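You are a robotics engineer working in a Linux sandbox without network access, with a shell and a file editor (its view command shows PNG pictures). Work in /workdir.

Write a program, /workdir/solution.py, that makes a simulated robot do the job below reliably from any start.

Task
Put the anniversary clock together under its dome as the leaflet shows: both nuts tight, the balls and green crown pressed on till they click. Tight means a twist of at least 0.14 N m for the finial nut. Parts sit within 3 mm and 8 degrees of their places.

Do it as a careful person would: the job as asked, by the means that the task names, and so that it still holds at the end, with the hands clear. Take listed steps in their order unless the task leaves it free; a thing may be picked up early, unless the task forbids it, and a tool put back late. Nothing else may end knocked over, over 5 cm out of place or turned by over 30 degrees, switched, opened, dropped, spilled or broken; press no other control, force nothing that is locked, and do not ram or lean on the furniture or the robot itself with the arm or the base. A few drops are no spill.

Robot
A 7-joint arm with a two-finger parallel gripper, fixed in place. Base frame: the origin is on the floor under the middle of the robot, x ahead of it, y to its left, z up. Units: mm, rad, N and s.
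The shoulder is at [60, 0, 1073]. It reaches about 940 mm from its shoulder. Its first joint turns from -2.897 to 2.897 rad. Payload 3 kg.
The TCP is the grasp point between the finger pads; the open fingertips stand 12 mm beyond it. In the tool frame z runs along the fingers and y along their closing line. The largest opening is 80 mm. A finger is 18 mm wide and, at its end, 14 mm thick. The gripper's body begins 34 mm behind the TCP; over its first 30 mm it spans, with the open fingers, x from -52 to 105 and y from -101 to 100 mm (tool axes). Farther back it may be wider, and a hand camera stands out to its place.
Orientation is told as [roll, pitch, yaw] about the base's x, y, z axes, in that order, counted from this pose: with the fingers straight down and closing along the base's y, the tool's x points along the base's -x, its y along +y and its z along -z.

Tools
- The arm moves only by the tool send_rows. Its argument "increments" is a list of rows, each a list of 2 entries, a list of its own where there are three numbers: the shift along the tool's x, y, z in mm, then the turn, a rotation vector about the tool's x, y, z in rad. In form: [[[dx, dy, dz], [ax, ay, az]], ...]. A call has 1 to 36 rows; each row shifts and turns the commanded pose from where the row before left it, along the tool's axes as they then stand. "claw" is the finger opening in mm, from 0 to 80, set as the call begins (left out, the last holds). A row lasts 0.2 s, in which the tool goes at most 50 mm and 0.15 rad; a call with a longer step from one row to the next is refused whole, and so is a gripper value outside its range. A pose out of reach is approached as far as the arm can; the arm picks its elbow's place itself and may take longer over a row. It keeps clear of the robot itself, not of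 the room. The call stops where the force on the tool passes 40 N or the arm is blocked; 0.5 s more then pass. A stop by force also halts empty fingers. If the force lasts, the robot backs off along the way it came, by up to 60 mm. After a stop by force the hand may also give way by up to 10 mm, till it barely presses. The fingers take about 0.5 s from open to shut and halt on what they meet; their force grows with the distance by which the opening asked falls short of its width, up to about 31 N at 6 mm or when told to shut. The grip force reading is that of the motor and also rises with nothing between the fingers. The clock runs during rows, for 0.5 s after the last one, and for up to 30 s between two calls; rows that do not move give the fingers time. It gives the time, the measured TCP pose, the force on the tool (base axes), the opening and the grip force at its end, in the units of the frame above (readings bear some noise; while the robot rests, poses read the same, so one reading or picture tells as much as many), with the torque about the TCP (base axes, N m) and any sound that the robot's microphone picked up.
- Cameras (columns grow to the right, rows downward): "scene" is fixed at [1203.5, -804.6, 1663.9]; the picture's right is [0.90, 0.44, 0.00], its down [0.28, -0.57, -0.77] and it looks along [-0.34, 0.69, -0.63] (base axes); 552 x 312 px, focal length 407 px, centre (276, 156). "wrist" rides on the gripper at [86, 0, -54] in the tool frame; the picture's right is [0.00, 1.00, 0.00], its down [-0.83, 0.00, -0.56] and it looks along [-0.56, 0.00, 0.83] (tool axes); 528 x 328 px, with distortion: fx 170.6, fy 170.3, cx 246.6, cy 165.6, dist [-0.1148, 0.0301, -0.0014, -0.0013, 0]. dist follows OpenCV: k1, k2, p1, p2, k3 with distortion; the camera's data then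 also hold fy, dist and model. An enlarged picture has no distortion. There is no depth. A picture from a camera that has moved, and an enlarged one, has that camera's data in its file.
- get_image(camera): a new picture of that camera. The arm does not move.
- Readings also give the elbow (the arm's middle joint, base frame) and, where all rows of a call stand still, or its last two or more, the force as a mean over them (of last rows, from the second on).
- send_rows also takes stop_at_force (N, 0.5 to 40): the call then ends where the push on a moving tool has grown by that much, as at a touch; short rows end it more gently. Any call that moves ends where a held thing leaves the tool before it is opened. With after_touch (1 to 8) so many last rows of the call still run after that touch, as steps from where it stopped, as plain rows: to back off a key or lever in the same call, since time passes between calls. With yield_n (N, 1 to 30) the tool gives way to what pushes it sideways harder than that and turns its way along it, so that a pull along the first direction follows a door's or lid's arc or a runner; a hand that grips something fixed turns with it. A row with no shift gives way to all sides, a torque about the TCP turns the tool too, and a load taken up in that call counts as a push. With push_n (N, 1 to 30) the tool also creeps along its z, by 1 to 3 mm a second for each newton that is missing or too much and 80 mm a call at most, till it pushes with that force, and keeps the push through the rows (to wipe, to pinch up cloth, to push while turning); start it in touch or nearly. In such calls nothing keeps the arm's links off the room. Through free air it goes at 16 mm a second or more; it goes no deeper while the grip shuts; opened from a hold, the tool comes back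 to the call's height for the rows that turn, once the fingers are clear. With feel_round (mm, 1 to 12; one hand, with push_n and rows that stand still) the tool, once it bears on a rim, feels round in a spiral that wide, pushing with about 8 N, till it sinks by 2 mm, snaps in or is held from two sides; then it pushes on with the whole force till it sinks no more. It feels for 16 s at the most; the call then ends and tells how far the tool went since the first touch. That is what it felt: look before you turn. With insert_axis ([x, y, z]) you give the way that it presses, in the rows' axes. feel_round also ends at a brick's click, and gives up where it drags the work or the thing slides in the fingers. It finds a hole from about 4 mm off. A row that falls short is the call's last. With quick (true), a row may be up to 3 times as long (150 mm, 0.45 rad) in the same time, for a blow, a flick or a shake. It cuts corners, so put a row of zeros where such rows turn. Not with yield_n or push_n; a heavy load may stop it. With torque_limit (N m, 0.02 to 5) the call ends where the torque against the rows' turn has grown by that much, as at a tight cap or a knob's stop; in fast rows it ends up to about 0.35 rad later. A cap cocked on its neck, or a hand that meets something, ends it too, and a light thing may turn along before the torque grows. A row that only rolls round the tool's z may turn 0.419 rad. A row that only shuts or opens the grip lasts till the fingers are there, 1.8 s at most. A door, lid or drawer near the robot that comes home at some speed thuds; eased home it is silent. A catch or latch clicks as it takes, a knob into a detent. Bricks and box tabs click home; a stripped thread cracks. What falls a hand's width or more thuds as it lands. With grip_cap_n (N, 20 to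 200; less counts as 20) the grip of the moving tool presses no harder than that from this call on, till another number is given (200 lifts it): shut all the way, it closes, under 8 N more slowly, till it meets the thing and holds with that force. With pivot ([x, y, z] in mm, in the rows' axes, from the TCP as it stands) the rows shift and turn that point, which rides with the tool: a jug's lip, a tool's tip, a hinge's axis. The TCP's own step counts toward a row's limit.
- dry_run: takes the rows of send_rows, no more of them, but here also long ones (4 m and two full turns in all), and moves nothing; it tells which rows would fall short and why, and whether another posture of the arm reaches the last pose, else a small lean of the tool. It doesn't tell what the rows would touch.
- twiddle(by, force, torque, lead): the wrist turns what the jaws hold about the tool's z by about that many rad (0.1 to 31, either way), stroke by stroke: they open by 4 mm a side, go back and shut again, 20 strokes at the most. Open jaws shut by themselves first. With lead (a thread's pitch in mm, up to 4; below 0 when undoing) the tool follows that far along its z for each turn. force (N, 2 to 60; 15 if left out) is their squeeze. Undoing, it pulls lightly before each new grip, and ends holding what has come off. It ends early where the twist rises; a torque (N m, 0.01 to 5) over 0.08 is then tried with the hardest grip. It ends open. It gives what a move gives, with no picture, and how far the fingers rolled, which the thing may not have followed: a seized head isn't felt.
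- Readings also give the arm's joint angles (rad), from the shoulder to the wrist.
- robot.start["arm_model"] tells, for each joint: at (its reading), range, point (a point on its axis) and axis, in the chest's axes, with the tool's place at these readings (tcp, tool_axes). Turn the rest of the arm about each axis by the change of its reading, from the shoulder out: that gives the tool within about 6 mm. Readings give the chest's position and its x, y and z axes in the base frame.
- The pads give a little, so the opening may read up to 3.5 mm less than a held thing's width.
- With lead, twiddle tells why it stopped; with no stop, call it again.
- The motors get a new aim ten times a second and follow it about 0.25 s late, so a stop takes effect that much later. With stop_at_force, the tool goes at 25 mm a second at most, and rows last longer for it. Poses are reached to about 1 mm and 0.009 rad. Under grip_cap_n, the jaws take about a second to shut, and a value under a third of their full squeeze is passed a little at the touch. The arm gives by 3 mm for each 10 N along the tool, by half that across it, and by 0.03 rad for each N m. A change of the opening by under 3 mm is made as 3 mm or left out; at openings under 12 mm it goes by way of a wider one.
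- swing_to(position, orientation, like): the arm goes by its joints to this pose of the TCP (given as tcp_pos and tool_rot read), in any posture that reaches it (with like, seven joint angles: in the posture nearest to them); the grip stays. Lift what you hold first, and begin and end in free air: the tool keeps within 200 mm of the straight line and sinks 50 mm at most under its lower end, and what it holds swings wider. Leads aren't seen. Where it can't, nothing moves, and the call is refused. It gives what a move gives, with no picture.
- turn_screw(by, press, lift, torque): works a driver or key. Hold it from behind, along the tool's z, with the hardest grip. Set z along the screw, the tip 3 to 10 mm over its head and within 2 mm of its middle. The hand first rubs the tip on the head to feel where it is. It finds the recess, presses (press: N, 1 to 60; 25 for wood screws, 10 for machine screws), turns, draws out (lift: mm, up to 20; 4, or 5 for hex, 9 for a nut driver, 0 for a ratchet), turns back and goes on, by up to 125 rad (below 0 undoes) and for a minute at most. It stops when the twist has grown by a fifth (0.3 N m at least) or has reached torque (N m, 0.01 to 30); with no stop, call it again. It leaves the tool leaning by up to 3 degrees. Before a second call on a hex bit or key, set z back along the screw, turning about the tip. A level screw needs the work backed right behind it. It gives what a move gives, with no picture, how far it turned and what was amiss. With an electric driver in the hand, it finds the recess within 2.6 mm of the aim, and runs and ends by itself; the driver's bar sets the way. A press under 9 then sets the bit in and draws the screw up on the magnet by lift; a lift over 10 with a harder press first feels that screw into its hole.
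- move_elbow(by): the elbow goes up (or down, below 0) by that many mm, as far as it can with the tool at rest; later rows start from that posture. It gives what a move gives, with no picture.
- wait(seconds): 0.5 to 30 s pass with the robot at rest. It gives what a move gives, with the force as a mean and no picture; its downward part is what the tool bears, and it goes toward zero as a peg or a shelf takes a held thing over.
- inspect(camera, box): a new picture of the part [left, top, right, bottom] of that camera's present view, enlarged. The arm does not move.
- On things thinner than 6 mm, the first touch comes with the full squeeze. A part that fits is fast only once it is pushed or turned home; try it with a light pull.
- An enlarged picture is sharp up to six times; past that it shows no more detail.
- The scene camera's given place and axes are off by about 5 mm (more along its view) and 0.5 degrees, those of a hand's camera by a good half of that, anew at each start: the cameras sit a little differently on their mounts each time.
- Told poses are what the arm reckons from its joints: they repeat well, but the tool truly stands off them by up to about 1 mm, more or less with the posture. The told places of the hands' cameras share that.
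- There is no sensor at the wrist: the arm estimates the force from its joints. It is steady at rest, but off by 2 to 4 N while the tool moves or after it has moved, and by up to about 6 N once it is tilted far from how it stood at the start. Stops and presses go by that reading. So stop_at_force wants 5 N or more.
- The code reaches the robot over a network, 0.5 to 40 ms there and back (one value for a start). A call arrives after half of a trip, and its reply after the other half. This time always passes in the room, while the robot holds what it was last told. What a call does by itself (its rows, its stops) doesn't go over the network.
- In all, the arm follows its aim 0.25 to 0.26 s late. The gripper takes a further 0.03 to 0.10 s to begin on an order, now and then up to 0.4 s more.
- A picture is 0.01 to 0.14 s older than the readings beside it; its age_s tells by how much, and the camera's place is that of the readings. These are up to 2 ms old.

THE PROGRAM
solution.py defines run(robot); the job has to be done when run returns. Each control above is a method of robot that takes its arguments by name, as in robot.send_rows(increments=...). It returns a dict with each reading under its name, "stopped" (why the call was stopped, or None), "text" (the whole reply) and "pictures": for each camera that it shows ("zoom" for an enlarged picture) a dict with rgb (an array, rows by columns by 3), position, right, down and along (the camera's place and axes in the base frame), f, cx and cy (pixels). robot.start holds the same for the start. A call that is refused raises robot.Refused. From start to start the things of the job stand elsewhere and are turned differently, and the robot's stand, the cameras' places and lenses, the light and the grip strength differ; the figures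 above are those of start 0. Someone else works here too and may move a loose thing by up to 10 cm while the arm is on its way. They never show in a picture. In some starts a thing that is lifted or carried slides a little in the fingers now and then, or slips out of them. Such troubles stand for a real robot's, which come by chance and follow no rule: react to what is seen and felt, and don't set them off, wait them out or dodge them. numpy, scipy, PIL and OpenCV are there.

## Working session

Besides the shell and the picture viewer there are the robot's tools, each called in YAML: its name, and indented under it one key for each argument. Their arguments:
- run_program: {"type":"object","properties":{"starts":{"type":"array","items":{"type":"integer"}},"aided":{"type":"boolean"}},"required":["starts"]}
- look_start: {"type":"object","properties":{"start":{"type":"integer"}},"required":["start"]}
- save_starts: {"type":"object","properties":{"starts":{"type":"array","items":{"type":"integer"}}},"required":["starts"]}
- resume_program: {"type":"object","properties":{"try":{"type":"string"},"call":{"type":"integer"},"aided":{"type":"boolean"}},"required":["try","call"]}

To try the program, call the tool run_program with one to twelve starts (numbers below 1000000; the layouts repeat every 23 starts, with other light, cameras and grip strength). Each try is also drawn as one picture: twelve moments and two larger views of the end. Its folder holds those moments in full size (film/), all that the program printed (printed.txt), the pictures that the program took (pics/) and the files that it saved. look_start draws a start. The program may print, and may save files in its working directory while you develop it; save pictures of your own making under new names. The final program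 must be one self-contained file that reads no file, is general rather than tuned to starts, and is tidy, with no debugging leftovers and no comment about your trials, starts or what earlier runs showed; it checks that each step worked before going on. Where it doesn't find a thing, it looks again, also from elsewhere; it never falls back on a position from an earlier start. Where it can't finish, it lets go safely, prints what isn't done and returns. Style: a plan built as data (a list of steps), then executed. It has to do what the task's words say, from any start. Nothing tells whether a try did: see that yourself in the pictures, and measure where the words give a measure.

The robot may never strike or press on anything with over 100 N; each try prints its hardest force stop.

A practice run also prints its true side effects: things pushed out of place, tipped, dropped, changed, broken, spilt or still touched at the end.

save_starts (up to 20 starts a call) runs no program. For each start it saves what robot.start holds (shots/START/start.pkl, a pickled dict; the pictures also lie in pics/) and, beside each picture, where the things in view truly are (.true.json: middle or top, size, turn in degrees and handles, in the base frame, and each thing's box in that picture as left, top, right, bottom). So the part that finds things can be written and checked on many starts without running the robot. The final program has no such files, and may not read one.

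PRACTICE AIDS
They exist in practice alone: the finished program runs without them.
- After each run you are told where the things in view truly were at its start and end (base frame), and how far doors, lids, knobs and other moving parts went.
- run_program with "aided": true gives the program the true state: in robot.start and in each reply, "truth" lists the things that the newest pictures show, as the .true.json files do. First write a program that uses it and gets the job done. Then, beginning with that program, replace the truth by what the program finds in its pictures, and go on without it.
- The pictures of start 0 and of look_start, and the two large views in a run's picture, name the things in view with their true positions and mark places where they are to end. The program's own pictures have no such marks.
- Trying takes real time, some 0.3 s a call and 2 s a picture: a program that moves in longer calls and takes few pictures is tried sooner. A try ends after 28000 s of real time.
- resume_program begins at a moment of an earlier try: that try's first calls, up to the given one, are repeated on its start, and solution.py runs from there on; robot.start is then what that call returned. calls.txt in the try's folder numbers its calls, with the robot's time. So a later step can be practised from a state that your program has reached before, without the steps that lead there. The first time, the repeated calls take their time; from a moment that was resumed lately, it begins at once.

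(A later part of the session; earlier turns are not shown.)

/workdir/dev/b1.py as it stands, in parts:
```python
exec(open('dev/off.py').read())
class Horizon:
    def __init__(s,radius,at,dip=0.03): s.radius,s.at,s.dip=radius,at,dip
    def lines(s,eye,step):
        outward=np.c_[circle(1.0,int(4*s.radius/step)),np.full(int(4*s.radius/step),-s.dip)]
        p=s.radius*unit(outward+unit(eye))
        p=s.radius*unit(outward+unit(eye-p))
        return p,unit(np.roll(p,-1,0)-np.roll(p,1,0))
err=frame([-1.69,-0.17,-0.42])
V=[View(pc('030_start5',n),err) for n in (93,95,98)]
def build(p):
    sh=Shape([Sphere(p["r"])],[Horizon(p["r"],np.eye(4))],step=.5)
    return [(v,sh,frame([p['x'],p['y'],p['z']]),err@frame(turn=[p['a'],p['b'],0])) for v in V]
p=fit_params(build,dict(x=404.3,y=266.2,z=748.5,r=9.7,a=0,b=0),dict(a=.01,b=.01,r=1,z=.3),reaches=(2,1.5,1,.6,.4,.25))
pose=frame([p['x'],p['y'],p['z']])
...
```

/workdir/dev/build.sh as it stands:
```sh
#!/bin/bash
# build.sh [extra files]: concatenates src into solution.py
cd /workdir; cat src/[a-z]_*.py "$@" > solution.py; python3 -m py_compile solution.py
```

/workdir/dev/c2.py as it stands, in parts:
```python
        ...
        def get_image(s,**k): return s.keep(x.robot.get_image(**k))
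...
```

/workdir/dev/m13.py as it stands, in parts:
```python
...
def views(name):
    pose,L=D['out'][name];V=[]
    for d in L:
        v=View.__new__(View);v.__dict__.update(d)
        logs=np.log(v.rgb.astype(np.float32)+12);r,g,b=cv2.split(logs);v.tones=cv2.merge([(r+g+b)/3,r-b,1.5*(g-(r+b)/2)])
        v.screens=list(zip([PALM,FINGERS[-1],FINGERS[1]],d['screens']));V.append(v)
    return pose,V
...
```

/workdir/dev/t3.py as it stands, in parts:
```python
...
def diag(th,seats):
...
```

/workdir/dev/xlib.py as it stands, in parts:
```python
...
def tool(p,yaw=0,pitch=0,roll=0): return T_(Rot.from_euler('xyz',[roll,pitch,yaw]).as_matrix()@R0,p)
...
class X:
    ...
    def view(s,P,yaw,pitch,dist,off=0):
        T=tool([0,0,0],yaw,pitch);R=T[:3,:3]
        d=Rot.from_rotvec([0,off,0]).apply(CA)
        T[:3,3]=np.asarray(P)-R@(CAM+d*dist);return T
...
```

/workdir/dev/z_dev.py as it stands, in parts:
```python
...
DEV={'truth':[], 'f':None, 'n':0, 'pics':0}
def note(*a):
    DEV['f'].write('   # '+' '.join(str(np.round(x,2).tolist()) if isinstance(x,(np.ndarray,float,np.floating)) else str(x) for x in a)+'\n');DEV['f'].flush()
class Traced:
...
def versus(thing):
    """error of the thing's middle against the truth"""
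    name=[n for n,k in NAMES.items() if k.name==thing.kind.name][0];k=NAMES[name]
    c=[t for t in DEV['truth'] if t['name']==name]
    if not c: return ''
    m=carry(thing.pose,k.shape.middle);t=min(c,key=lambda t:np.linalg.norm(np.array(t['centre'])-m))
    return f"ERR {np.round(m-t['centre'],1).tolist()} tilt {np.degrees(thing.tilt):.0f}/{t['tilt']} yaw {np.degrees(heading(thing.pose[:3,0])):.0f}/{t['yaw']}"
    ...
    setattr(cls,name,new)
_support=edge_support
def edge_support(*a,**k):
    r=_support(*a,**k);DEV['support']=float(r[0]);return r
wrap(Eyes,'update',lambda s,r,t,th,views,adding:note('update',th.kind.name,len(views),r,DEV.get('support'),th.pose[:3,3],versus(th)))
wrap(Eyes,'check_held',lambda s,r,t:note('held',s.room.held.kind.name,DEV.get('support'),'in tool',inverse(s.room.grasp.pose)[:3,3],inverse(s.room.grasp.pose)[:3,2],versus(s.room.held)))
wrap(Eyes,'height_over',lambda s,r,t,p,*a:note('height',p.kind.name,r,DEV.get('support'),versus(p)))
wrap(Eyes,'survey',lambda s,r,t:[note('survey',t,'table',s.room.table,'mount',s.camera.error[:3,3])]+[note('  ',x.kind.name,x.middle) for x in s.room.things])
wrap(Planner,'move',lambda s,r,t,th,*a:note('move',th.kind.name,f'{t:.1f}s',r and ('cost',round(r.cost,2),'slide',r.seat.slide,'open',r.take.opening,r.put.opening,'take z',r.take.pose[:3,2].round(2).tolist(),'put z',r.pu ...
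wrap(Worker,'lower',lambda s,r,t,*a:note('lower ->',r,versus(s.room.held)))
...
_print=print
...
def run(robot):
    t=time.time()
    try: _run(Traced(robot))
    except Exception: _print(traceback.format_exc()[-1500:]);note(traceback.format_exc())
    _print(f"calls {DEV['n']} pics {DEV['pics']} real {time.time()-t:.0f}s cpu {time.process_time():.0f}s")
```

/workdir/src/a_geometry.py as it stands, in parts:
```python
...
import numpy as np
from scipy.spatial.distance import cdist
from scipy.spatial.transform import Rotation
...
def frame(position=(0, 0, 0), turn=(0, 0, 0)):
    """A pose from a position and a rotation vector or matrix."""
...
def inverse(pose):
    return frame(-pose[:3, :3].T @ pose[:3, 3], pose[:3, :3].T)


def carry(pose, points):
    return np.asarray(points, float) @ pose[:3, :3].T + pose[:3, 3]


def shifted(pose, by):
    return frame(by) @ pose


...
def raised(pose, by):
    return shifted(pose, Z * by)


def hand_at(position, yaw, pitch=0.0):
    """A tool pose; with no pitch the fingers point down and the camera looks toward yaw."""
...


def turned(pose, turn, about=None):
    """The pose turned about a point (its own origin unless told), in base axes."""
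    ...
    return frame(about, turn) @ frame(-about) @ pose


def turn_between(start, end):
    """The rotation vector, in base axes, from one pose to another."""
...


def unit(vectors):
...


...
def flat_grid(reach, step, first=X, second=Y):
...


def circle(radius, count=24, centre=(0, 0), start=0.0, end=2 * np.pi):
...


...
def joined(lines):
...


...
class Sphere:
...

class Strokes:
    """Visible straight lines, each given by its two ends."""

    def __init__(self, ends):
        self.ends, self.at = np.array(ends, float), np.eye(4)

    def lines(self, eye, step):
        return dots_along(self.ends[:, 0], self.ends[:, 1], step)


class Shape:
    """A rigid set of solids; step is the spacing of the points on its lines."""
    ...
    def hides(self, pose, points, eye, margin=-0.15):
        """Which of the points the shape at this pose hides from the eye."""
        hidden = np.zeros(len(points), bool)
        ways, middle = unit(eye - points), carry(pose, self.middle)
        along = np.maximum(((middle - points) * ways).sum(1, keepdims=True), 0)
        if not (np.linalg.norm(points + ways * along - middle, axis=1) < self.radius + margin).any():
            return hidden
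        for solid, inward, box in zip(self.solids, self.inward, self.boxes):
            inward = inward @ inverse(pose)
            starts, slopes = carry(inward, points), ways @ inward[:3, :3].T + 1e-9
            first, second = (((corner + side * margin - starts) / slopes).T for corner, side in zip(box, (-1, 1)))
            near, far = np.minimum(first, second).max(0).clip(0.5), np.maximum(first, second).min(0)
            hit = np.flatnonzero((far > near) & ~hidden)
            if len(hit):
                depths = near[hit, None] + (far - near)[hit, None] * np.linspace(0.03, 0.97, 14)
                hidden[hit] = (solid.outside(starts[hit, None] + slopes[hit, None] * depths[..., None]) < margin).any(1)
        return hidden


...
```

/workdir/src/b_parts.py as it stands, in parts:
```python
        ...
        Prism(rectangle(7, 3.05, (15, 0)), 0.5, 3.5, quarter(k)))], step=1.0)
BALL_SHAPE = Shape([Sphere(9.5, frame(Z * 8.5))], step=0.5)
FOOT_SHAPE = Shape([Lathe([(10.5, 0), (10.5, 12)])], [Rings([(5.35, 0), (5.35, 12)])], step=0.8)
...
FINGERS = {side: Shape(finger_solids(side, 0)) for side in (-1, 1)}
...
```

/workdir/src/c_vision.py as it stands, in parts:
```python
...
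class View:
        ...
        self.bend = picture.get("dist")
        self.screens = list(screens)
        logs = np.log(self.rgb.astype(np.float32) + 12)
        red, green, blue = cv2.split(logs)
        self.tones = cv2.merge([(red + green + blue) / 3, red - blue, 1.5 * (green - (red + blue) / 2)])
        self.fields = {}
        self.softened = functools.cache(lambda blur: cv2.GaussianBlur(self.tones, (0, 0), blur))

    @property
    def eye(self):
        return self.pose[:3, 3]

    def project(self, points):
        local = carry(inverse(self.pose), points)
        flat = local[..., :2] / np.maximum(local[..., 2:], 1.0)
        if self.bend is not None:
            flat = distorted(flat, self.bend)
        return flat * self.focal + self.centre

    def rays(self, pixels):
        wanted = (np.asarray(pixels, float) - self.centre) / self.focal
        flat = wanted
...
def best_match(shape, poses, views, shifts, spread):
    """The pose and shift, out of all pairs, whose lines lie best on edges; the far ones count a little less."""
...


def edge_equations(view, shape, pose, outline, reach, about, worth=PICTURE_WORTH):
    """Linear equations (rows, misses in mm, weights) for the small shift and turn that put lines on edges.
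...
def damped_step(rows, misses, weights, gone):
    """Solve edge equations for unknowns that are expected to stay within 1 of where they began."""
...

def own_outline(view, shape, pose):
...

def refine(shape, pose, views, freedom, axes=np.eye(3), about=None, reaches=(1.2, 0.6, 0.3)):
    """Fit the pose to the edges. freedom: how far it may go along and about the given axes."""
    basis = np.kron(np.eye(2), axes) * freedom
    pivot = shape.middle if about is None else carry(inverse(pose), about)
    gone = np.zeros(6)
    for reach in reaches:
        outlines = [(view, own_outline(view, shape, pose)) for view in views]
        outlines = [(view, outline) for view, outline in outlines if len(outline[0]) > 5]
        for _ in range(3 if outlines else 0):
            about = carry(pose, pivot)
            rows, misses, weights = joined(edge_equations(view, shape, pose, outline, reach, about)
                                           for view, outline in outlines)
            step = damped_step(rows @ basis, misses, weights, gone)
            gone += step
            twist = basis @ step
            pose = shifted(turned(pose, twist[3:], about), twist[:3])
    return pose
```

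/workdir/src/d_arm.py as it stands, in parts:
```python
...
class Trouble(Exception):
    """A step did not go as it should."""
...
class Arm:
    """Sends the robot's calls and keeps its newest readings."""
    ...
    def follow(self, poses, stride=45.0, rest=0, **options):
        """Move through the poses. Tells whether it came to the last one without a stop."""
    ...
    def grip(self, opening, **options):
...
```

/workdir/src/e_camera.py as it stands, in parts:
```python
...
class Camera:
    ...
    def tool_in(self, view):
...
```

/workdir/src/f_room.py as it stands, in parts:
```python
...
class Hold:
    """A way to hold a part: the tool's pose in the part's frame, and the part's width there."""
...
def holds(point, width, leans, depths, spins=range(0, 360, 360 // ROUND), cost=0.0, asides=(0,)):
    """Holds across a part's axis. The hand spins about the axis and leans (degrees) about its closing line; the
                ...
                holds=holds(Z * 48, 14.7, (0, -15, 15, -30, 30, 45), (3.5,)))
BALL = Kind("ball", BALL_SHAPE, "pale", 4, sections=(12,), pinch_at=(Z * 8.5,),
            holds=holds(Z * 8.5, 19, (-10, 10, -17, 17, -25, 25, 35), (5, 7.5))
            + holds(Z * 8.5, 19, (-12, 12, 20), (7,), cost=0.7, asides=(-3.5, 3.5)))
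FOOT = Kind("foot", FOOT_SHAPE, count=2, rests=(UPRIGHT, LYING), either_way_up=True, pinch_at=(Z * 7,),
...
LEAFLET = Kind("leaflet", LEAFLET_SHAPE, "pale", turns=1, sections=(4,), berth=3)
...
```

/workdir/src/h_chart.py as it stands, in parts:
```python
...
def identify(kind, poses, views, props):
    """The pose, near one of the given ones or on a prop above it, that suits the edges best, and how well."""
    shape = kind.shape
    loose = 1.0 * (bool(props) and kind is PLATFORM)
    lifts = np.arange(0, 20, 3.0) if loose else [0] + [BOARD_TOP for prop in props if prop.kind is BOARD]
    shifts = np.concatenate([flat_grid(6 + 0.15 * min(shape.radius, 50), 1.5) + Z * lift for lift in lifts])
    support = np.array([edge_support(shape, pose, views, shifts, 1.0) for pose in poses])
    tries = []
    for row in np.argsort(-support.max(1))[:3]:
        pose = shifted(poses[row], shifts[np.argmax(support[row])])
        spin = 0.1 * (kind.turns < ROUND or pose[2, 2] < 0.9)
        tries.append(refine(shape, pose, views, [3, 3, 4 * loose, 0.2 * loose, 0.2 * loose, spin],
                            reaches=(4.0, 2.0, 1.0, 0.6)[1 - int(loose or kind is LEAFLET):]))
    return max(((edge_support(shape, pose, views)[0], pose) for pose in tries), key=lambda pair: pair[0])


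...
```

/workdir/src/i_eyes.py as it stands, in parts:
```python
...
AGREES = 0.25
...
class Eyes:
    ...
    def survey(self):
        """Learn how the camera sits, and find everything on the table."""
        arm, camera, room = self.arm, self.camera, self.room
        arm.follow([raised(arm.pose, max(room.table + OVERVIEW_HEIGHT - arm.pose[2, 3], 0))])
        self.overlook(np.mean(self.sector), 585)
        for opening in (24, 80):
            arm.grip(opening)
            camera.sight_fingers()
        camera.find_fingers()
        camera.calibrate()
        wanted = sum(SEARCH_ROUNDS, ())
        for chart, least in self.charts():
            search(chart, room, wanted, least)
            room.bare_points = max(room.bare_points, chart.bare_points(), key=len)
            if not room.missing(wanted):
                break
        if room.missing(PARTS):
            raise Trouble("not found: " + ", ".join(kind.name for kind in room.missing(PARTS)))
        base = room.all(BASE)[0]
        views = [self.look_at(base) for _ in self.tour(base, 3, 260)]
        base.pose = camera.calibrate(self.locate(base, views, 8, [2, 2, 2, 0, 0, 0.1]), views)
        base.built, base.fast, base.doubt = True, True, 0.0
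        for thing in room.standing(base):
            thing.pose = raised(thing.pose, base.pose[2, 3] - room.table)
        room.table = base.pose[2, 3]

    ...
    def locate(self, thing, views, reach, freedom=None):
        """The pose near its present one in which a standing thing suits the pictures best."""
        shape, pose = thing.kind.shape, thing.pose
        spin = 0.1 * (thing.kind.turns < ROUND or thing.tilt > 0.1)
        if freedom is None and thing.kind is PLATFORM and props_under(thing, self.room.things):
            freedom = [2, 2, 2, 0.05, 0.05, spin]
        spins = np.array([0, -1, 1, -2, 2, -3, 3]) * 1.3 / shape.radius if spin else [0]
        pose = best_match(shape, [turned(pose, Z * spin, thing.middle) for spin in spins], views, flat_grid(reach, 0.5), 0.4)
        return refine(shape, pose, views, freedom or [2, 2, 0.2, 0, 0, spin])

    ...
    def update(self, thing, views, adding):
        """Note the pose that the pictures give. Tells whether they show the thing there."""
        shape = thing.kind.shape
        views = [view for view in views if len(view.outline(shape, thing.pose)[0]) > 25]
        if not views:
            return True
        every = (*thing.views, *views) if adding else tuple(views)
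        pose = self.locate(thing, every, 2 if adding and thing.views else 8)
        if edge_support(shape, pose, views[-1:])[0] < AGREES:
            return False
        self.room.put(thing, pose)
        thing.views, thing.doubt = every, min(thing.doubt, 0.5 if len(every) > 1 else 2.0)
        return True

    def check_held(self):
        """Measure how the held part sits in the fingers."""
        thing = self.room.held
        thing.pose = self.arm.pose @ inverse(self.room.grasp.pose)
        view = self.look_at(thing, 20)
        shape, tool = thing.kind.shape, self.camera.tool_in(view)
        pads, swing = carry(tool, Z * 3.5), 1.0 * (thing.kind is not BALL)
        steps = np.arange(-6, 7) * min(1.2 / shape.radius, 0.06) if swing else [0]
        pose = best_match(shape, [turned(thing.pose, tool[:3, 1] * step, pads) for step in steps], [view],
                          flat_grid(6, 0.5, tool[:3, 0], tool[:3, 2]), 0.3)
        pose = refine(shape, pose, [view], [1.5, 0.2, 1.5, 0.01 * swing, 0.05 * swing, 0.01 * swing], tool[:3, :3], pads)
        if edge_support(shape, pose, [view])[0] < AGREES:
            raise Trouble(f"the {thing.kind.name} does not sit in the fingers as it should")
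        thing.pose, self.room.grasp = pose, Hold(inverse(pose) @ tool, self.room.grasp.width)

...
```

```bash
cd /workdir && python3 - <<'EOF'
import re
def sub(f,a,b,n=1):
    s=open(f).read();assert a in s,(f,a);open(f,'w').write(s.replace(a,b,n))
sub('src/a_geometry.py','''class Strokes:''','''class Horizon:
    """The line along which a mirror ball shows the edge of the table that it lies on."""

    def __init__(self, ball):
        self.radius, self.at = ball.radius, ball.at

    def lines(self, eye, step):
        ways = circle(1.0, int(4 * self.radius / step)) @ np.array([X, Y]) - 0.03 * Z
        points = self.radius * unit(ways + unit(eye - self.radius * unit(ways + unit(eye))))
        return points, unit(np.roll(points, -1, 0) - np.roll(points, 1, 0))


class Strokes:''')
sub('src/b_parts.py','''BALL_SHAPE = Shape([Sphere(9.5, frame(Z * 8.5))], step=0.5)''','''BALL_SHAPE = Shape([Sphere(9.7, frame(Z * 8.3))], step=0.5)
LOOSE_BALL_SHAPE = Shape(BALL_SHAPE.solids, [Horizon(*BALL_SHAPE.solids)], step=0.5)''')
s=open('src/c_vision.py').read()
i=s.index('def refine(')
s=s[:i]+'''def refine(shape, pose, views, freedom, axes=np.eye(3), about=None, reaches=(1.2, 0.6, 0.3), slips=None, slacks=None):
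    """Fit the pose to the edges, and tell how well each picture then agrees. freedom: how far it may go along and
    about the given axes. Each picture may see it shifted by a slip of its own, of about that picture's slack."""
    count = len(views)
    slacks = np.repeat([0.01] * count if slacks is None else slacks, 3)
    basis = block_diag(np.kron(np.eye(2), axes) * freedom, np.diag(slacks))
    pivot = shape.middle if about is None else carry(inverse(pose), about)
    slips = np.zeros((count, 3)) if slips is None else np.array(slips)
    gone = np.r_[np.zeros(6), slips.ravel() / slacks]
    for reach in reaches:
        outlines = {index: own_outline(view, shape, shifted(pose, slips[index])) for index, view in enumerate(views)}
        outlines = {index: outline for index, outline in outlines.items() if len(outline[0]) > 5}
        for _ in range(3 if outlines else 0):
            about, equations = carry(pose, pivot), []
            for index, outline in outlines.items():
                rows, misses, weights = edge_equations(views[index], shape, shifted(pose, slips[index]), outline, reach, about)
                equations.append((np.c_[rows, np.kron(np.eye(count)[index], rows[:, :3])] @ basis, misses, weights))
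            step = damped_step(*joined(equations), gone)
            gone, step = gone + step, basis @ step
            pose, slips = shifted(turned(pose, step[3:6], about), step[:3]), slips + step[6:].reshape(-1, 3)
    return pose, [edge_support(shape, shifted(pose, slip), [view])[0] for view, slip in zip(views, slips)]


def own_slip(shape, pose, view, reach=2.0):
    """The small shift across its line of sight at which one picture shows the shape best."""
    shifts = flat_grid(reach, 0.25, *view.pose[:3, :2].T)
    return (best_match(shape, [pose], [view], shifts, 0.2) - pose)[:3, 3]
'''
open('src/c_vision.py','w').write(s)
sub('src/a_geometry.py','from scipy.spatial.distance','from scipy.linalg import block_diag\nfrom scipy.spatial.distance')
sub('src/h_chart.py','''                            reaches=(4.0, 2.0, 1.0, 0.6)[1 - int(loose or kind is LEAFLET):]))''','''                            reaches=(4.0, 2.0, 1.0, 0.6)[1 - int(loose or kind is LEAFLET):])[0])''')
sub('src/f_room.py','''    @property
    def tilt(self):''','''    @property
    def looks(self):
        return LOOSE_BALL_SHAPE if self.kind is BALL and not self.built else self.kind.shape

    @property
    def tilt(self):''')
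sub('src/i_eyes.py','self.locate(base, views, 8, [2, 2, 2, 0, 0, 0.1]), views)','self.locate(base, views, 8, [2, 2, 2, 0, 0, 0.1])[0], views)')
sub('src/i_eyes.py','''        """The pose near its present one in which a standing thing suits the pictures best."""
        shape, pose = thing.kind.shape, thing.pose''','''        """The pose near its present one in which a standing thing suits the pictures best, and how well each agrees.
        The last picture counts most, since the arm's own errors are then as they will be when it acts."""
        shape, pose = thing.looks, thing.pose''')
sub('src/i_eyes.py','''views, flat_grid(reach, 0.5), 0.4)
        return refine(shape, pose, views, freedom or [2, 2, 0.2, 0, 0, spin])''','''views, flat_grid(reach, 0.5), 0.7)
        return refine(shape, pose, views, freedom or [3, 3, 0.2, 0, 0, spin], reaches=(0.8, 0.4, 0.3),
                      slips=[own_slip(shape, pose, view) for view in views], slacks=[0.6] * (len(views) - 1) + [0.4])''')
sub('src/i_eyes.py','''        pose = self.locate(thing, every, 2 if adding and thing.views else 8)
        if edge_support(shape, pose, views[-1:])[0] < AGREES:''','''        pose, supports = self.locate(thing, every, 2 if adding and thing.views else 8)
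        if max(supports[-len(views):]) < AGREES:''')
sub('src/i_eyes.py','''        pose = refine(shape, pose, [view], [1.5, 0.2, 1.5, 0.01 * swing, 0.05 * swing, 0.01 * swing], tool[:3, :3], pads)
        if edge_support(shape, pose, [view])[0] < AGREES:
            raise Trouble(f"the {thing.kind.name} does not sit in the fingers as it should")
        thing.pose, self.room.grasp = pose, Hold(inverse(pose) @ tool, self.room.grasp.width)''','''        pose, (support,) = refine(shape, pose, [view], [1.5, 0.2, 1.5, 0.01 * swing, 0.05 * swing, 0.01 * swing],
                                  tool[:3, :3], pads)
        if support > AGREES:
            thing.pose, self.room.grasp = pose, Hold(inverse(pose) @ tool, self.room.grasp.width)''')
for a in ('pinch_at=(Z * 8.5,)','holds(Z * 8.5, 19, (-10','holds(Z * 8.5, 19, (-12'): sub('src/f_room.py',a,a.replace('8.5','8.3'))
sub('dev/z_dev.py',"""_support=edge_support
def edge_support(*a,**k):
    r=_support(*a,**k);DEV['support']=float(r[0]);return r
""","""_refine=refine
def refine(*a,**k):
    r=_refine(*a,**k);DEV['support']=np.array(r[1]);return r
SHAPES={id(v):k for k,v in list(globals().items()) if isinstance(v,Shape)};SHAPES.update({id(FINGERS[s]):f'FINGERS[{s}]' for s in (-1,1)})
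LOG=[]
_look=Eyes.look_at
def look(s,thing,*a):
    v=_look(s,thing,*a);v.call=DEV['n']
    LOG.append(dict(call=v.call,pose=v.pose,tool=s.camera.tool_in(v),screens=[(SHAPES[id(sh)],p) for sh,p in v.screens],kind=thing.kind.name,prior=thing.pose,built=thing.built,held=thing is s.room.held,
        members=[(m.kind.name,m.pose) for m in thing.members],truth=DEV['truth'],why=traceback.extract_stack()[-2].name,table=s.room.table))
    return v
Eyes.look_at=look
""")
sub('dev/z_dev.py',"""    _print(f"calls""","""    pickle.dump(LOG,open('looks.pkl','wb'))
    _print(f"calls""")
sub('dev/z_dev.py',"s.camera.error[:3,3])]","s.camera.error[:3,3],1000*turn_between(np.eye(4),s.camera.error))]")
sub('dev/z_dev.py',"note('height',p.kind.name,r,DEV.get('support'),versus(p))","note('height',p.kind.name,r,versus(p))")
sub('dev/z_dev.py',"('cost',round(r.cost,2),","('cost',round(float(r.cost),2),")
EOF
cat > dev/sub.py <<'EOF'
def sub(f,a,b,n=1):
    f='/workdir/'+f;s=open(f).read();assert a in s,(f,a);open(f,'w').write(s.replace(a,b,n))
def cut(f,start,end,new):
    """replace from start up to (not including) end"""
    f='/workdir/'+f;s=open(f).read();i=s.index(start);j=s.index(end,i+1) if end else len(s);open(f,'w').write(s[:i]+new+s[j:])
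EOF
dev/build.sh dev/z_dev.py && echo built
```

```text
built
```

run_program:
  starts: [5]
  aided: true

```text
start 5: the program ran to its end; ended at 312 s after 272 calls; force stops 0; side effects: none; picture: runs/031_start5/film.png
truly, at the start (base frame, mm): clock base middle [580.0, 199.0, 801.0], turned 85.0 degrees; pendulum middle [518.0, 408.0, 769.0], turned -107.0 degrees; pillar foot middle [602.0, 315.0, 746.0], turned 174.0 degrees; clock pillar middle [278.0, 394.0, 771.0], turned -13.0 degrees; pillar foot middle [451.0, 299.0, 746.0], turned 17.0 degrees; clock pillar middle [621.0, 460.0, 771.0], turned 78.0 degrees; clock platform middle [520.0, -83.0, 747.0], turned -53.0 degrees; clock movement middle [361.0, -266.0, 781.0], turned 60.0 degrees; glass dome middle [569.0, -256.0, 860.0], turned 63.0 degrees; pendulum ball middle [415.0, 567.0, 749.0], turned -149.0 degrees; pendulum ball middle [320.0, 533.0, 749.0], turned -101.0 degrees; pendulum ball middle [404.0, 266.0, 749.0], turned -138.0 degrees; pendulum ball middle [376.0, 113.0, 749.0], turned 10.0 degrees; finial nut middle [325.0, -194.0, 749.0], turned 88.0 degrees; finial nut middle [493.0, 18.0, 749.0], turned 169.0 degrees; clock crown middle [667.0, 476.0, 748.0], turned 82.0 degrees
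truly, at the end (base frame, mm): clock base middle [580.0, 199.0, 801.0], turned 85.0 degrees; pendulum middle [581.0, 199.0, 804.0], turned -85.0 degrees; pillar foot middle [602.0, 315.0, 746.0], turned 174.0 degrees; clock pillar middle [278.0, 394.0, 771.0], turned -13.0 degrees; pillar foot middle [451.0, 299.0, 746.0], turned 17.0 degrees; clock pillar middle [621.0, 460.0, 771.0], turned 78.0 degrees; clock platform middle [520.0, -83.0, 747.0], turned -53.0 degrees; clock movement middle [361.0, -266.0, 781.0], turned 60.0 degrees; glass dome middle [569.0, -256.0, 860.0], turned 63.0 degrees; pendulum ball middle [415.0, 567.0, 749.0], turned -149.0 degrees; pendulum ball middle [320.0, 533.0, 749.0], turned -101.0 degrees; pendulum ball middle [606.0, 201.0, 789.0], turned -166.0 degrees; pendulum ball middle [376.0, 113.0, 749.0], turned 10.0 degrees; finial nut middle [325.0, -194.0, 749.0], turned 88.0 degrees; finial nut middle [493.0, 18.0, 749.0], turned 169.0 degrees; clock crown middle [667.0, 476.0, 748.0], turned 82.0 degrees
[145] trouble (press ball 1 onto the pendulum): the ball did not click
[169] trouble (press ball 1 onto the pendulum): the ball did not click
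[194] trouble (press ball 1 onto the pendulum): the ball did not click
[219] trouble (press ball 1 onto the pendulum): the ball did not click
[244] trouble (press ball 1 onto the pendulum): the ball did not click
[268] trouble (press ball 1 onto the pendulum): the ball did not click
[272] not done: press ball 1 onto the pendulum; press ball 2 onto the pendulum; press ball 3 onto the pendulum; press ball 4 onto the pendulum; square the pendulum; put foot 1 on its rod; put foot 2 on its rod; put pillar 1 on its rod; put pillar 2 on its rod; lay the platform on the pillars; screw nut 1 tight; screw nut 2 tight; stand the movement on the platform; press the crown onto the movement; set the dome over the clock; stand clear
calls 272 pics 67 real 276s cpu 44s
```

```bash
cd /workdir && cat > dev/tt.sh <<'EOF'
#!/bin/bash
# tt.sh run from to : trace between two calls without pictures and swings
f=$(ls -d /workdir/runs/$1*|head -1)/trace.txt
awk -v a=$2 -v b=$3 '/^[0-9]/{n=$1} n>=a&&n<=b' $f | grep -v "inspect\|get_image" | grep -v "${4:-swing_to.*\[\]$}" | sed "s/'increments': /n/; s/'stop_at_force'/saf/; s/send_rows //; s/ \[\]$//; s/, /,/g" | cut -c1-${W:-210}
EOF
chmod +x dev/tt.sh; dev/tt.sh 031 88 146; grep "survey" runs/031*/trace.txt
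```

```text
   # update pendulum 2 True [0.62,0.48] [580.31,198.76,774.36] ERR [0.3,-0.2,-0.7] tilt 0/0 yaw 91/-89.0
   # move ball 1.8s ('cost',0.6,'slide',0,'open',33,33,'take z',[-0.15,-0.25,-0.96],'put z',[-0.29,-0.01,-0.96],'in tool',[-2.4,0.0,12.9])
   # move ball 1.5s ('cost',0.38,'slide',0,'open',33,33,'take z',[-0.17,0.0,-0.98],'put z',[-0.17,-0.0,-0.98],'in tool',[1.4,-0.0,13.2])
   # move ball 1.2s ('cost',0.34,'slide',0,'open',33,33,'take z',[-0.15,-0.09,-0.98],'put z',[-0.17,-0.0,-0.98],'in tool',[1.4,-0.0,13.2])
   # move ball 3.8s ('cost',1.18,'slide',0,'open',33,33,'take z',[-0.0,-0.21,-0.98],'put z',[-0.21,-0.0,-0.98],'in tool',[1.8,0.0,15.1])
   # update ball 2 True [0.56,0.74] [403.94,266.34,740.91] ERR [-0.1,0.3,0.2] tilt 0/0 yaw 0/-138.0
   # move ball 1.3s ('cost',0.34,'slide',0,'open',33,33,'take z',[-0.15,-0.09,-0.98],'put z',[-0.17,-0.0,-0.98],'in tool',[1.4,-0.0,13.2])
96 {n2,'claw': 33.0} -> 122.8 [395.4,269.2,837.3] [0.0,0.0,2.754] F[-0.7,-0.7,1.0] w33.3
   # update ball 1 True [0.5,0.8,0.66] [404.35,266.58,740.79] ERR [0.4,0.6,0.1] tilt 0/0 yaw 0/-138.0
99 {n3} -> 126.1 [409.0,268.8,778.5] [0.003,-0.174,-2.618] F[-0.4,-0.8,0.9] w33.3
100 {n7,saf: 8.0} -> 128.0 [405.1,267.6,753.5] [0.002,-0.174,-2.618] F[-0.1,-0.1,1.9] w33.3
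101 {n2,'claw': 0.0} -> 129.1 [405.2,267.5,753.5] [0.002,-0.174,-2.618] F[-0.2,0.3,1.7] w17.4
102 {n5} -> 130.6 [404.4,267.9,803.2] [0.002,-0.174,-2.618] F[-0.2,-1.4,1.1] w17.4
   # held ball [0.6] in tool [-0.09,-0.0,14.97] [-0.17,-0.0,-0.98] ERR [-0.9,-0.3,-2.2] tilt 0/1 yaw 0/-138.0
   # move ball 0.1s ('cost',0.21,'slide',0,'open',19,33,'take z',[-0.15,-0.09,-0.98],'put z',[-0.17,-0.0,-0.98],'in tool',[-0.1,-0.0,15.0])
   # held ball [0.0] in tool [-0.09,-0.0,14.97] [-0.17,-0.0,-0.98] ERR [-1.5,0.7,-2.4] tilt 0/1 yaw -28/-165.0
   # update pendulum 1 True [0.62,0.48,0.56] [580.27,198.91,774.37] ERR [0.3,-0.1,-0.7] tilt 0/0 yaw 91/-89.0
109 {n4,saf: 8.0} -> 138.2 [608.8,199.6,807.4] [0.002,-0.173,-3.115] F[-0.4,-0.6,2.0] w17.4
110 {n1,saf: 8.0} -> 138.9 [608.8,199.5,807.5] [0.002,-0.175,-3.115] F[-0.5,-0.7,1.9] w17.4
111 {n8,saf: 8.0} -> 141.2 [608.1,199.8,798.8] [0.002,-0.175,-3.115] F[-0.9,-1.3,1.8] w17.4 ["stopped in row 8: the force on the tool changed by as much as was asked; the commanded pose now lies on the row's li
   # lower -> 4.8 ERR [-0.5,-0.4,37.6] tilt 0/1 yaw -28/-165.0
112 {n5} -> 142.7 [608.9,198.9,838.5] [0.002,-0.175,-3.115] F[-0.4,-1.3,-0.1] w17.4
   # held ball [0.0] in tool [-0.09,-0.0,14.97] [-0.17,-0.0,-0.98] ERR [-2.0,-0.0,-1.9] tilt 0/1 yaw -28/-165.0
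   # update pendulum 1 True [0.62,0.48,0.56,0.57] [580.31,198.91,774.37] ERR [-0.7,-0.1,-0.7] tilt 0/0 yaw 91/-88.0
115 {n4,saf: 8.0} -> 145.2 [609.8,199.0,808.2] [0.002,-0.173,-3.115] F[0.5,-1.2,1.8] w17.4
116 {n1,saf: 8.0} -> 145.9 [609.3,199.5,807.5] [0.002,-0.173,-3.115] F[0.7,-0.7,1.7] w17.4
117 {n8,saf: 8.0} -> 148.0 [608.4,199.7,796.0] [0.002,-0.175,-3.115] F[0.6,-0.5,1.8] w17.4
118 {n3,saf: 8.0} -> 149.1 [608.2,199.9,794.2] [0.002,-0.175,-3.115] F[-1.9,-0.7,6.0] w17.4
   # lower -> 0.21 ERR [-1.0,-1.0,43.2] tilt 0/1 yaw -28/-165.0
119 {n2,'claw': 33.0} -> 151.1 [608.2,199.9,794.3] [0.002,-0.175,-3.115] F[0.4,-0.2,2.0] w33.4
120 {n6} -> 152.8 [620.1,199.6,861.4] [0.002,-0.175,-3.115] F[-0.1,-1.0,1.7] w33.4
   # height ball -1.0 ERR [-0.7,-0.4,-2.4] tilt 0/2 yaw -29/-164.0
122 {n2,'claw': 0.0} -> 154.0 [620.2,199.7,861.6] [0.002,-0.175,-3.115] F[-0.1,-0.9,2.1] w0.0
124 {n9,saf: 8.0} -> 158.3 [608.8,199.5,814.5] [-0.002,-0.26,-3.115] F[-0.3,-1.1,2.0] w0.0
125 {n2} -> 159.2 [609.0,199.6,813.6] [-0.002,-0.26,-3.115] F[0.0,-0.5,1.5] w0.0
126 {n2} -> 160.1 [609.0,199.5,812.4] [-0.002,-0.26,-3.115] F[0.1,-0.3,1.5] w0.0
127 {n2} -> 161.0 [609.0,199.5,811.5] [-0.002,-0.26,-3.115] F[-0.5,0.1,1.6] w0.0
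128 {n2} -> 161.9 [609.1,199.6,810.5] [-0.002,-0.26,-3.115] F[-0.1,-0.1,2.6] w0.0
129 {n2} -> 162.8 [609.2,199.6,810.3] [-0.002,-0.26,-3.115] F[-0.3,0.0,4.4] w0.0
130 {n2} -> 163.7 [609.7,199.8,810.5] [-0.002,-0.26,-3.115] F[-1.0,-0.3,6.5] w0.0
131 {n2} -> 164.6 [610.2,199.9,810.2] [-0.002,-0.258,-3.115] F[-1.2,-0.8,8.1] w0.0
132 {n2} -> 165.5 [610.0,199.9,810.0] [-0.002,-0.257,-3.116] F[0.1,-0.8,10.2] w0.0
133 {n2} -> 166.4 [611.3,200.1,809.4] [-0.002,-0.257,-3.116] F[-1.0,-0.9,11.6] w0.0
134 {n2} -> 167.3 [611.3,200.1,809.4] [-0.002,-0.257,-3.116] F[-1.2,-1.0,12.7] w0.0
135 {n2} -> 168.3 [611.4,200.2,809.3] [-0.002,-0.257,-3.116] F[-2.1,-1.2,14.9] w0.0
136 {n2} -> 169.2 [611.4,200.3,809.2] [-0.002,-0.257,-3.116] F[-3.0,-1.7,17.3] w0.0
137 {n2} -> 170.1 [611.4,200.3,809.2] [-0.003,-0.255,-3.116] F[-2.4,-0.3,18.8] w0.0
138 {n2} -> 171.0 [611.6,200.4,809.0] [-0.003,-0.257,-3.114] F[-4.4,-2.1,21.6] w0.0
139 {n2} -> 171.9 [611.6,200.5,809.0] [-0.003,-0.257,-3.114] F[-4.4,-0.9,23.6] w0.0
140 {n2} -> 172.8 [611.6,200.5,808.9] [-0.003,-0.257,-3.114] F[-5.3,-1.3,25.8] w0.0
141 {n2} -> 173.7 [611.6,200.5,808.9] [-0.003,-0.257,-3.114] F[-6.3,-1.5,28.0] w0.0
142 {n2} -> 174.6 [611.7,200.5,808.7] [-0.003,-0.257,-3.114] F[-7.0,-1.9,30.3] w0.0
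143 {n2} -> 175.5 [611.9,200.6,808.6] [-0.003,-0.255,-3.114] F[-7.5,-2.0,32.4] w0.0
144 {n2} -> 176.4 [612.2,200.9,808.5] [-0.003,-0.257,-3.114] F[-7.9,-2.1,34.6] w0.0
145 {n10} -> 178.9 [627.1,200.1,880.9] [-0.002,-0.26,-3.115] F[-1.6,-0.9,2.2] w0.0
   # PRINT trouble (press ball 1 onto the pendulum): the ball did not click
   # height ball 0.0 ERR [0.3,-0.4,-1.4] tilt 0/2 yaw -29/-164.0
   # survey 24.11 table 739.6 mount [-1.53, -0.01, -0.37] [-4.46, 0.87, 1.59]
```

```bash
cd /workdir && grep -c "snap" runs/031*/trace.txt; grep -h -B6 -A3 "snap" runs/025*/trace.txt | cut -c1-250 | head -60; grep -h -i "ball" runs/025*/printed.txt | tail -8 | cut -c1-250
```

```text
0
3 swing_to {'position': [607.24, 195.57, 858.78], 'orientation': [0.0, -0.14, 3.04], 'like': [0.33, 0.46, -0.0, 2.0, 0.08, 0.81, -2.77]} -> 115.8 [607.2, 195.1, 858.7] [0.002, -0.138, 3.039] F[0.8, -0.8, 0.8] w0.0 q[0.326, 0.456, 0.005, 2.004, 0.075,
4 send_rows {'increments': 3} -> 117.0 [607.0, 196.0, 814.5] [0.002, -0.139, 3.04] F[1.0, -1.4, 0.7] w0.0 q[0.318, 0.545, 0.016, 1.993, 0.073, 0.731, -2.765] []
5 send_rows {'increments': 4} -> 118.3 [607.0, 195.9, 810.9] [0.002, -0.139, 3.04] F[0.3, -1.8, 0.9] w0.0 q[0.316, 0.552, 0.017, 1.993, 0.072, 0.724, -2.765] []
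6 send_rows {'increments': 1} -> 119.0 [607.2, 196.0, 810.4] [0.002, -0.138, 3.04] F[0.9, -2.0, 2.2] w0.0 q[0.316, 0.553, 0.017, 1.991, 0.072, 0.724, -2.765] []
7 send_rows {'increments': 1} -> 119.7 [607.7, 195.9, 809.9] [0.002, -0.138, 3.04] F[0.4, -1.9, 4.7] w0.0 q[0.316, 0.555, 0.017, 1.991, 0.072, 0.723, -2.765] []
8 send_rows {'increments': 1} -> 120.4 [607.5, 195.6, 809.9] [0.0, -0.138, 3.04] F[0.5, -1.8, 4.9] w0.0 q[0.316, 0.555, 0.017, 1.993, 0.072, 0.721, -2.766] []
9 send_rows {'increments': 1} -> 121.2 [607.3, 195.3, 809.2] [0.0, -0.136, 3.04] F[0.3, -1.0, 5.2] w0.0 q[0.314, 0.555, 0.017, 1.993, 0.072, 0.719, -2.766] ['heard: snap']
10 send_rows {'increments': 4} -> 122.5 [606.3, 195.1, 858.8] [0.002, -0.138, 3.04] F[-0.2, -1.8, -2.4] w0.0 q[0.305, 0.454, 0.026, 2.005, 0.063, 0.81, -2.756] []
11 send_rows {'increments': 2, 'claw': 6.0} -> 123.6 [606.4, 195.1, 858.8] [0.002, -0.138, 3.04] F[0.1, -1.5, -2.0] w6.0 q[0.305, 0.454, 0.026, 2.004, 0.063, 0.812, -2.756] []
12 swing_to {'position': [606.4, 195.1, 898.78], 'orientation': [0.0, -0.14, 3.04], 'like': [0.31, 0.38, 0.03, 2.0, 0.06, 0.89, -2.75]} -> 124.5 [606.2, 195.0, 898.9] [0.002, -0.14, 3.04] F[1.0, -1.0, -3.5] w6.0 q[0.298, 0.38, 0.031, 1.998, 0.058, 0.
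--
17 send_rows {'increments': 1} -> 133.8 [551.6, 201.6, 809.9] [-0.004, -0.14, -0.103] F[-1.1, -0.7, 0.4] w6.0 q[0.421, 0.405, -0.038, 2.353, -0.204, 0.267, 0.684] []
18 send_rows {'increments': 1} -> 134.5 [551.6, 201.7, 809.5] [-0.004, -0.14, -0.103] F[-1.0, -0.8, 1.7] w6.0 q[0.421, 0.407, -0.04, 2.353, -0.204, 0.265, 0.684] []
19 send_rows {'increments': 1} -> 135.2 [552.1, 201.2, 809.4] [-0.004, -0.14, -0.103] F[-2.5, 0.0, 4.4] w6.1 q[0.419, 0.408, -0.038, 2.353, -0.204, 0.265, 0.682] []
20 send_rows {'increments': 1} -> 135.9 [552.1, 201.4, 809.3] [-0.004, -0.141, -0.103] F[-2.3, -0.8, 4.5] w6.1 q[0.421, 0.408, -0.04, 2.353, -0.204, 0.265, 0.682] []
21 send_rows {'increments': 1} -> 136.7 [552.1, 201.6, 809.2] [-0.004, -0.141, -0.103] F[-2.6, -0.9, 6.8] w6.2 q[0.422, 0.408, -0.04, 2.351, -0.206, 0.264, 0.684] []
22 send_rows {'increments': 1} -> 137.4 [552.5, 201.7, 808.9] [-0.004, -0.141, -0.103] F[-3.9, -0.4, 8.7] w6.2 q[0.421, 0.41, -0.04, 2.351, -0.204, 0.264, 0.682] []
23 send_rows {'increments': 1} -> 138.1 [552.2, 201.9, 808.1] [-0.004, -0.141, -0.103] F[-4.6, -0.8, 9.6] w6.6 q[0.422, 0.412, -0.04, 2.349, -0.206, 0.262, 0.686] ['heard: snap']
24 send_rows {'increments': 4} -> 139.4 [552.4, 200.7, 858.2] [-0.004, -0.14, -0.103] F[1.5, -0.8, -1.1] w6.0 q[0.403, 0.281, -0.017, 2.37, -0.176, 0.375, 0.651] []
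```

```bash
cd /workdir && cat > dev/z_exp.py <<'EOF'

def run(robot):
    r=Traced(robot);arm=Arm(r)
    def T(tag):
        t=r.get_image(camera='scene').get('truth',[])
        _print(tag,arm.reply['tcp_pos'],arm.reply['force'],arm.reply.get('heard'),[(x['name'][:10],x['centre'],x['tilt'],x['foot_top_z']) for x in t if 'pendulum' in x['name'] and x['centre'][2]>770])
    T('start')
    _print(arm.reply.keys())
    arm.grip(33)
    g=hand_at((608.2,200.5,794.2),-3.115,-0.175)
    arm.follow([raised(g,60),raised(g,20)]);arm.follow([g],4)
    arm.grip(0);T('gripped')
    arm.follow([raised(g,8)],2);T('lifted')
EOF
dev/build.sh dev/z_dev.py dev/z_exp.py
```

```text
(no output)
```

resume_program:
  try: "031_start5"
  call: 145
  aided: true

```text
start 5: the program ran to its end; ended at 185 s after 9 calls; force stops 0; side effects: ac ball2 is still touched; picture: runs/032_start5/film.png
truly, at the start (base frame, mm): clock base middle [580.0, 199.0, 801.0], turned 85.0 degrees; pendulum middle [518.0, 408.0, 769.0], turned -107.0 degrees; pillar foot middle [602.0, 315.0, 746.0], turned 174.0 degrees; clock pillar middle [278.0, 394.0, 771.0], turned -13.0 degrees; pillar foot middle [451.0, 299.0, 746.0], turned 17.0 degrees; clock pillar middle [621.0, 460.0, 771.0], turned 78.0 degrees; clock platform middle [520.0, -83.0, 747.0], turned -53.0 degrees; clock movement middle [361.0, -266.0, 781.0], turned 60.0 degrees; glass dome middle [569.0, -256.0, 860.0], turned 63.0 degrees; pendulum ball middle [415.0, 567.0, 749.0], turned -149.0 degrees; pendulum ball middle [320.0, 533.0, 749.0], turned -101.0 degrees; pendulum ball middle [404.0, 266.0, 749.0], turned -138.0 degrees; pendulum ball middle [376.0, 113.0, 749.0], turned 10.0 degrees;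 finial nut middle [325.0, -194.0, 749.0], turned 88.0 degrees; finial nut middle [493.0, 18.0, 749.0], turned 169.0 degrees; clock crown middle [667.0, 476.0, 748.0], turned 82.0 degrees
truly, at the end (base frame, mm): clock base middle [580.0, 199.0, 801.0], turned 85.0 degrees; pendulum middle [580.0, 199.0, 804.0], turned -87.0 degrees; pillar foot middle [602.0, 315.0, 746.0], turned 174.0 degrees; clock pillar middle [278.0, 394.0, 771.0], turned -13.0 degrees; pillar foot middle [451.0, 299.0, 746.0], turned 17.0 degrees; clock pillar middle [621.0, 460.0, 771.0], turned 78.0 degrees; clock platform middle [520.0, -83.0, 747.0], turned -53.0 degrees; clock movement middle [361.0, -266.0, 781.0], turned 60.0 degrees; glass dome middle [569.0, -256.0, 860.0], turned 63.0 degrees; pendulum ball middle [415.0, 567.0, 749.0], turned -149.0 degrees; pendulum ball middle [320.0, 533.0, 749.0], turned -101.0 degrees; pendulum ball middle [606.0, 200.0, 797.0], turned -164.0 degrees; pendulum ball middle [376.0, 113.0, 749.0], turned 10.0 degrees; finial nut middle [325.0, -194.0, 749.0], turned 88.0 degrees; finial nut middle [493.0, 18.0, 749.0], turned 169.0 degrees; clock crown middle [667.0, 476.0, 748.0], turned 82.0 degrees
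start [627.2, 199.8, 881.0] [-1.6, -0.9, 2.2] None [('pendulum', [581.0, 199.0, 804.0], 2, [774.0, 835.0]), ('pendulum b', [606.0, 200.0, 789.0], 2, [780.0, 799.0])]
dict_keys(['stopped', 'text', 'clock', 'tcp_pos', 'tool_rot', 'force', 'wrist_torque', 'grip_width', 'grip_force', 'joint angles', 'elbow', "joints allow a turn about the tool's z of", 'chest position', 'chest axes', 'truth', 'pictures', 'arm_model'])
gripped [608.4, 200.6, 794.1] [-1.7, -0.9, 1.4] None [('pendulum', [581.0, 199.0, 804.0], 2, [774.0, 835.0]), ('pendulum b', [606.0, 200.0, 789.0], 2, [780.0, 799.0])]
lifted [608.3, 200.4, 802.0] [-0.4, -1.2, 0.7] None [('pendulum', [580.0, 199.0, 804.0], 0, [775.0, 833.0]), ('pendulum b', [606.0, 200.0, 797.0], 2, [788.0, 807.0])]
```

```bash
cd /workdir && python3 - <<'EOF'
exec(open('dev/sub.py').read())
sub('src/a_geometry.py','''            near, far = np.minimum(first, second).max(0).clip(0.5), np.maximum(first, second).min(0)
''','''            near = np.minimum(first, second).max(0).clip(0.5)
            far = np.minimum(np.maximum(first, second).min(0), np.linalg.norm(eye - points, axis=1))
''')
EOF
cat > dev/z_exp.py <<'EOF'

def run(robot):
    r=Traced(robot);arm=Arm(r)
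    arm.grip(0)
    g=hand_at((606.3+4,199.4,814.5),-3.115,0)
    arm.follow([raised(g,60),raised(g,20)]);arm.follow([g],4,rest=2)
    idle=arm.force.copy()
    for i in range(22):
        push=arm.force-idle
        arm.follow([shifted(arm.aim,np.r_[0.15*push[:2],-1.0])],rest=2)
        _print(arm.reply['tcp_pos'],(arm.force-idle).round(1),(arm.aim-g)[:3,3].round(1),arm.reply.get('heard'))
        if push[2]>30: break
EOF
dev/build.sh dev/z_dev.py dev/z_exp.py
```

```text
(no output)
```

resume_program:
  try: "031_start5"
  call: 120

```text
start 5: the program ran to its end; ended at 181 s after 26 calls; force stops 0; side effects: ac ball2 is still touched; picture: runs/033_start5/film.png
truly, at the start (base frame, mm): clock base middle [580.0, 199.0, 801.0], turned 85.0 degrees; pendulum middle [518.0, 408.0, 769.0], turned -107.0 degrees; pillar foot middle [602.0, 315.0, 746.0], turned 174.0 degrees; clock pillar middle [278.0, 394.0, 771.0], turned -13.0 degrees; pillar foot middle [451.0, 299.0, 746.0], turned 17.0 degrees; clock pillar middle [621.0, 460.0, 771.0], turned 78.0 degrees; clock platform middle [520.0, -83.0, 747.0], turned -53.0 degrees; clock movement middle [361.0, -266.0, 781.0], turned 60.0 degrees; glass dome middle [569.0, -256.0, 860.0], turned 63.0 degrees; pendulum ball middle [415.0, 567.0, 749.0], turned -149.0 degrees; pendulum ball middle [320.0, 533.0, 749.0], turned -101.0 degrees; pendulum ball middle [404.0, 266.0, 749.0], turned -138.0 degrees; pendulum ball middle [376.0, 113.0, 749.0], turned 10.0 degrees; finial nut middle [325.0, -194.0, 749.0], turned 88.0 degrees; finial nut middle [493.0, 18.0, 749.0], turned 169.0 degrees; clock crown middle [667.0, 476.0, 748.0], turned 82.0 degrees
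truly, at the end (base frame, mm): clock base middle [580.0, 199.0, 801.0], turned 85.0 degrees; pendulum middle [581.0, 199.0, 804.0], turned -86.0 degrees; pillar foot middle [602.0, 315.0, 746.0], turned 174.0 degrees; clock pillar middle [278.0, 394.0, 771.0], turned -13.0 degrees; pillar foot middle [451.0, 299.0, 746.0], turned 17.0 degrees; clock pillar middle [621.0, 460.0, 771.0], turned 78.0 degrees; clock platform middle [520.0, -83.0, 747.0], turned -53.0 degrees; clock movement middle [361.0, -266.0, 781.0], turned 60.0 degrees; glass dome middle [569.0, -256.0, 860.0], turned 63.0 degrees; pendulum ball middle [415.0, 567.0, 749.0], turned -149.0 degrees; pendulum ball middle [320.0, 533.0, 749.0], turned -101.0 degrees; pendulum ball middle [606.0, 200.0, 788.0], turned -164.0 degrees; pendulum ball middle [376.0, 113.0, 749.0], turned 10.0 degrees; finial nut middle [325.0, -194.0, 749.0], turned 88.0 degrees; finial nut middle [493.0, 18.0, 749.0], turned 169.0 degrees; clock crown middle [667.0, 476.0, 748.0], turned 82.0 degrees
[611.3, 200.2, 814.4] [ 0.2 -0.2  0.2] [ 0.  0. -1.] None
[611.3, 199.9, 813.2] [ 0.4 -0.2  0. ] [ 0. -0. -2.] None
[611.1, 200.1, 812.0] [ 0.2 -0.2  0.1] [ 0.1 -0.1 -3. ] None
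[611.2, 200.1, 811.3] [-0.3  0.4  0. ] [ 0.1 -0.1 -4. ] None
[611.0, 200.6, 810.5] [0.  0.3 2. ] [ 0.1 -0.  -5. ] None
[611.1, 200.7, 810.3] [-0.5  0.2  4.4] [ 0.1  0.  -6. ] None
[611.3, 200.8, 810.2] [-1.4 -0.1  6.4] [-0.   0.1 -7. ] None
[610.8, 200.7, 810.2] [0.3 0.2 6.2] [-0.2  0.  -8. ] None
[611.3, 200.9, 810.1] [-1.2 -0.2  8.2] [-0.2  0.1 -9. ] None
[611.1, 201.1, 810.0] [ 0.1 -0.7  9.9] [ -0.4   0.  -10. ] None
[611.5, 201.0, 809.8] [-0.9 -0.3 11.7] [ -0.3  -0.1 -11. ] None
[611.1, 200.9, 809.0] [-0.4 -1.  12.8] [ -0.5  -0.1 -12. ] snap
[611.1, 200.9, 808.9] [-3.  -1.3 14.9] [ -0.6  -0.3 -13. ] None
[611.1, 201.1, 808.9] [-1.9 -2.2 16.6] [ -1.   -0.4 -14. ] None
[611.1, 201.1, 808.8] [-0.9 -0.9 18. ] [ -1.3  -0.8 -15. ] None
[611.1, 201.1, 808.8] [-1.7 -1.2 20.1] [ -1.4  -0.9 -16. ] None
[611.1, 201.2, 808.7] [-2.5 -1.6 22.2] [ -1.7  -1.1 -17. ] None
[611.1, 201.1, 808.7] [-1.6 -0.2 23.7] [ -2.1  -1.3 -18. ] None
[611.1, 201.1, 808.7] [-2.4 -0.4 25.9] [ -2.3  -1.4 -19. ] None
[611.1, 201.1, 808.6] [-3.2 -0.8 28. ] [ -2.6  -1.4 -20. ] None
[611.1, 201.1, 808.6] [-0.1 -0.1 29. ] [ -3.1  -1.6 -21. ] None
[611.1, 201.1, 808.6] [-0.7 -0.3 30.9] [ -3.1  -1.6 -22. ] None
```

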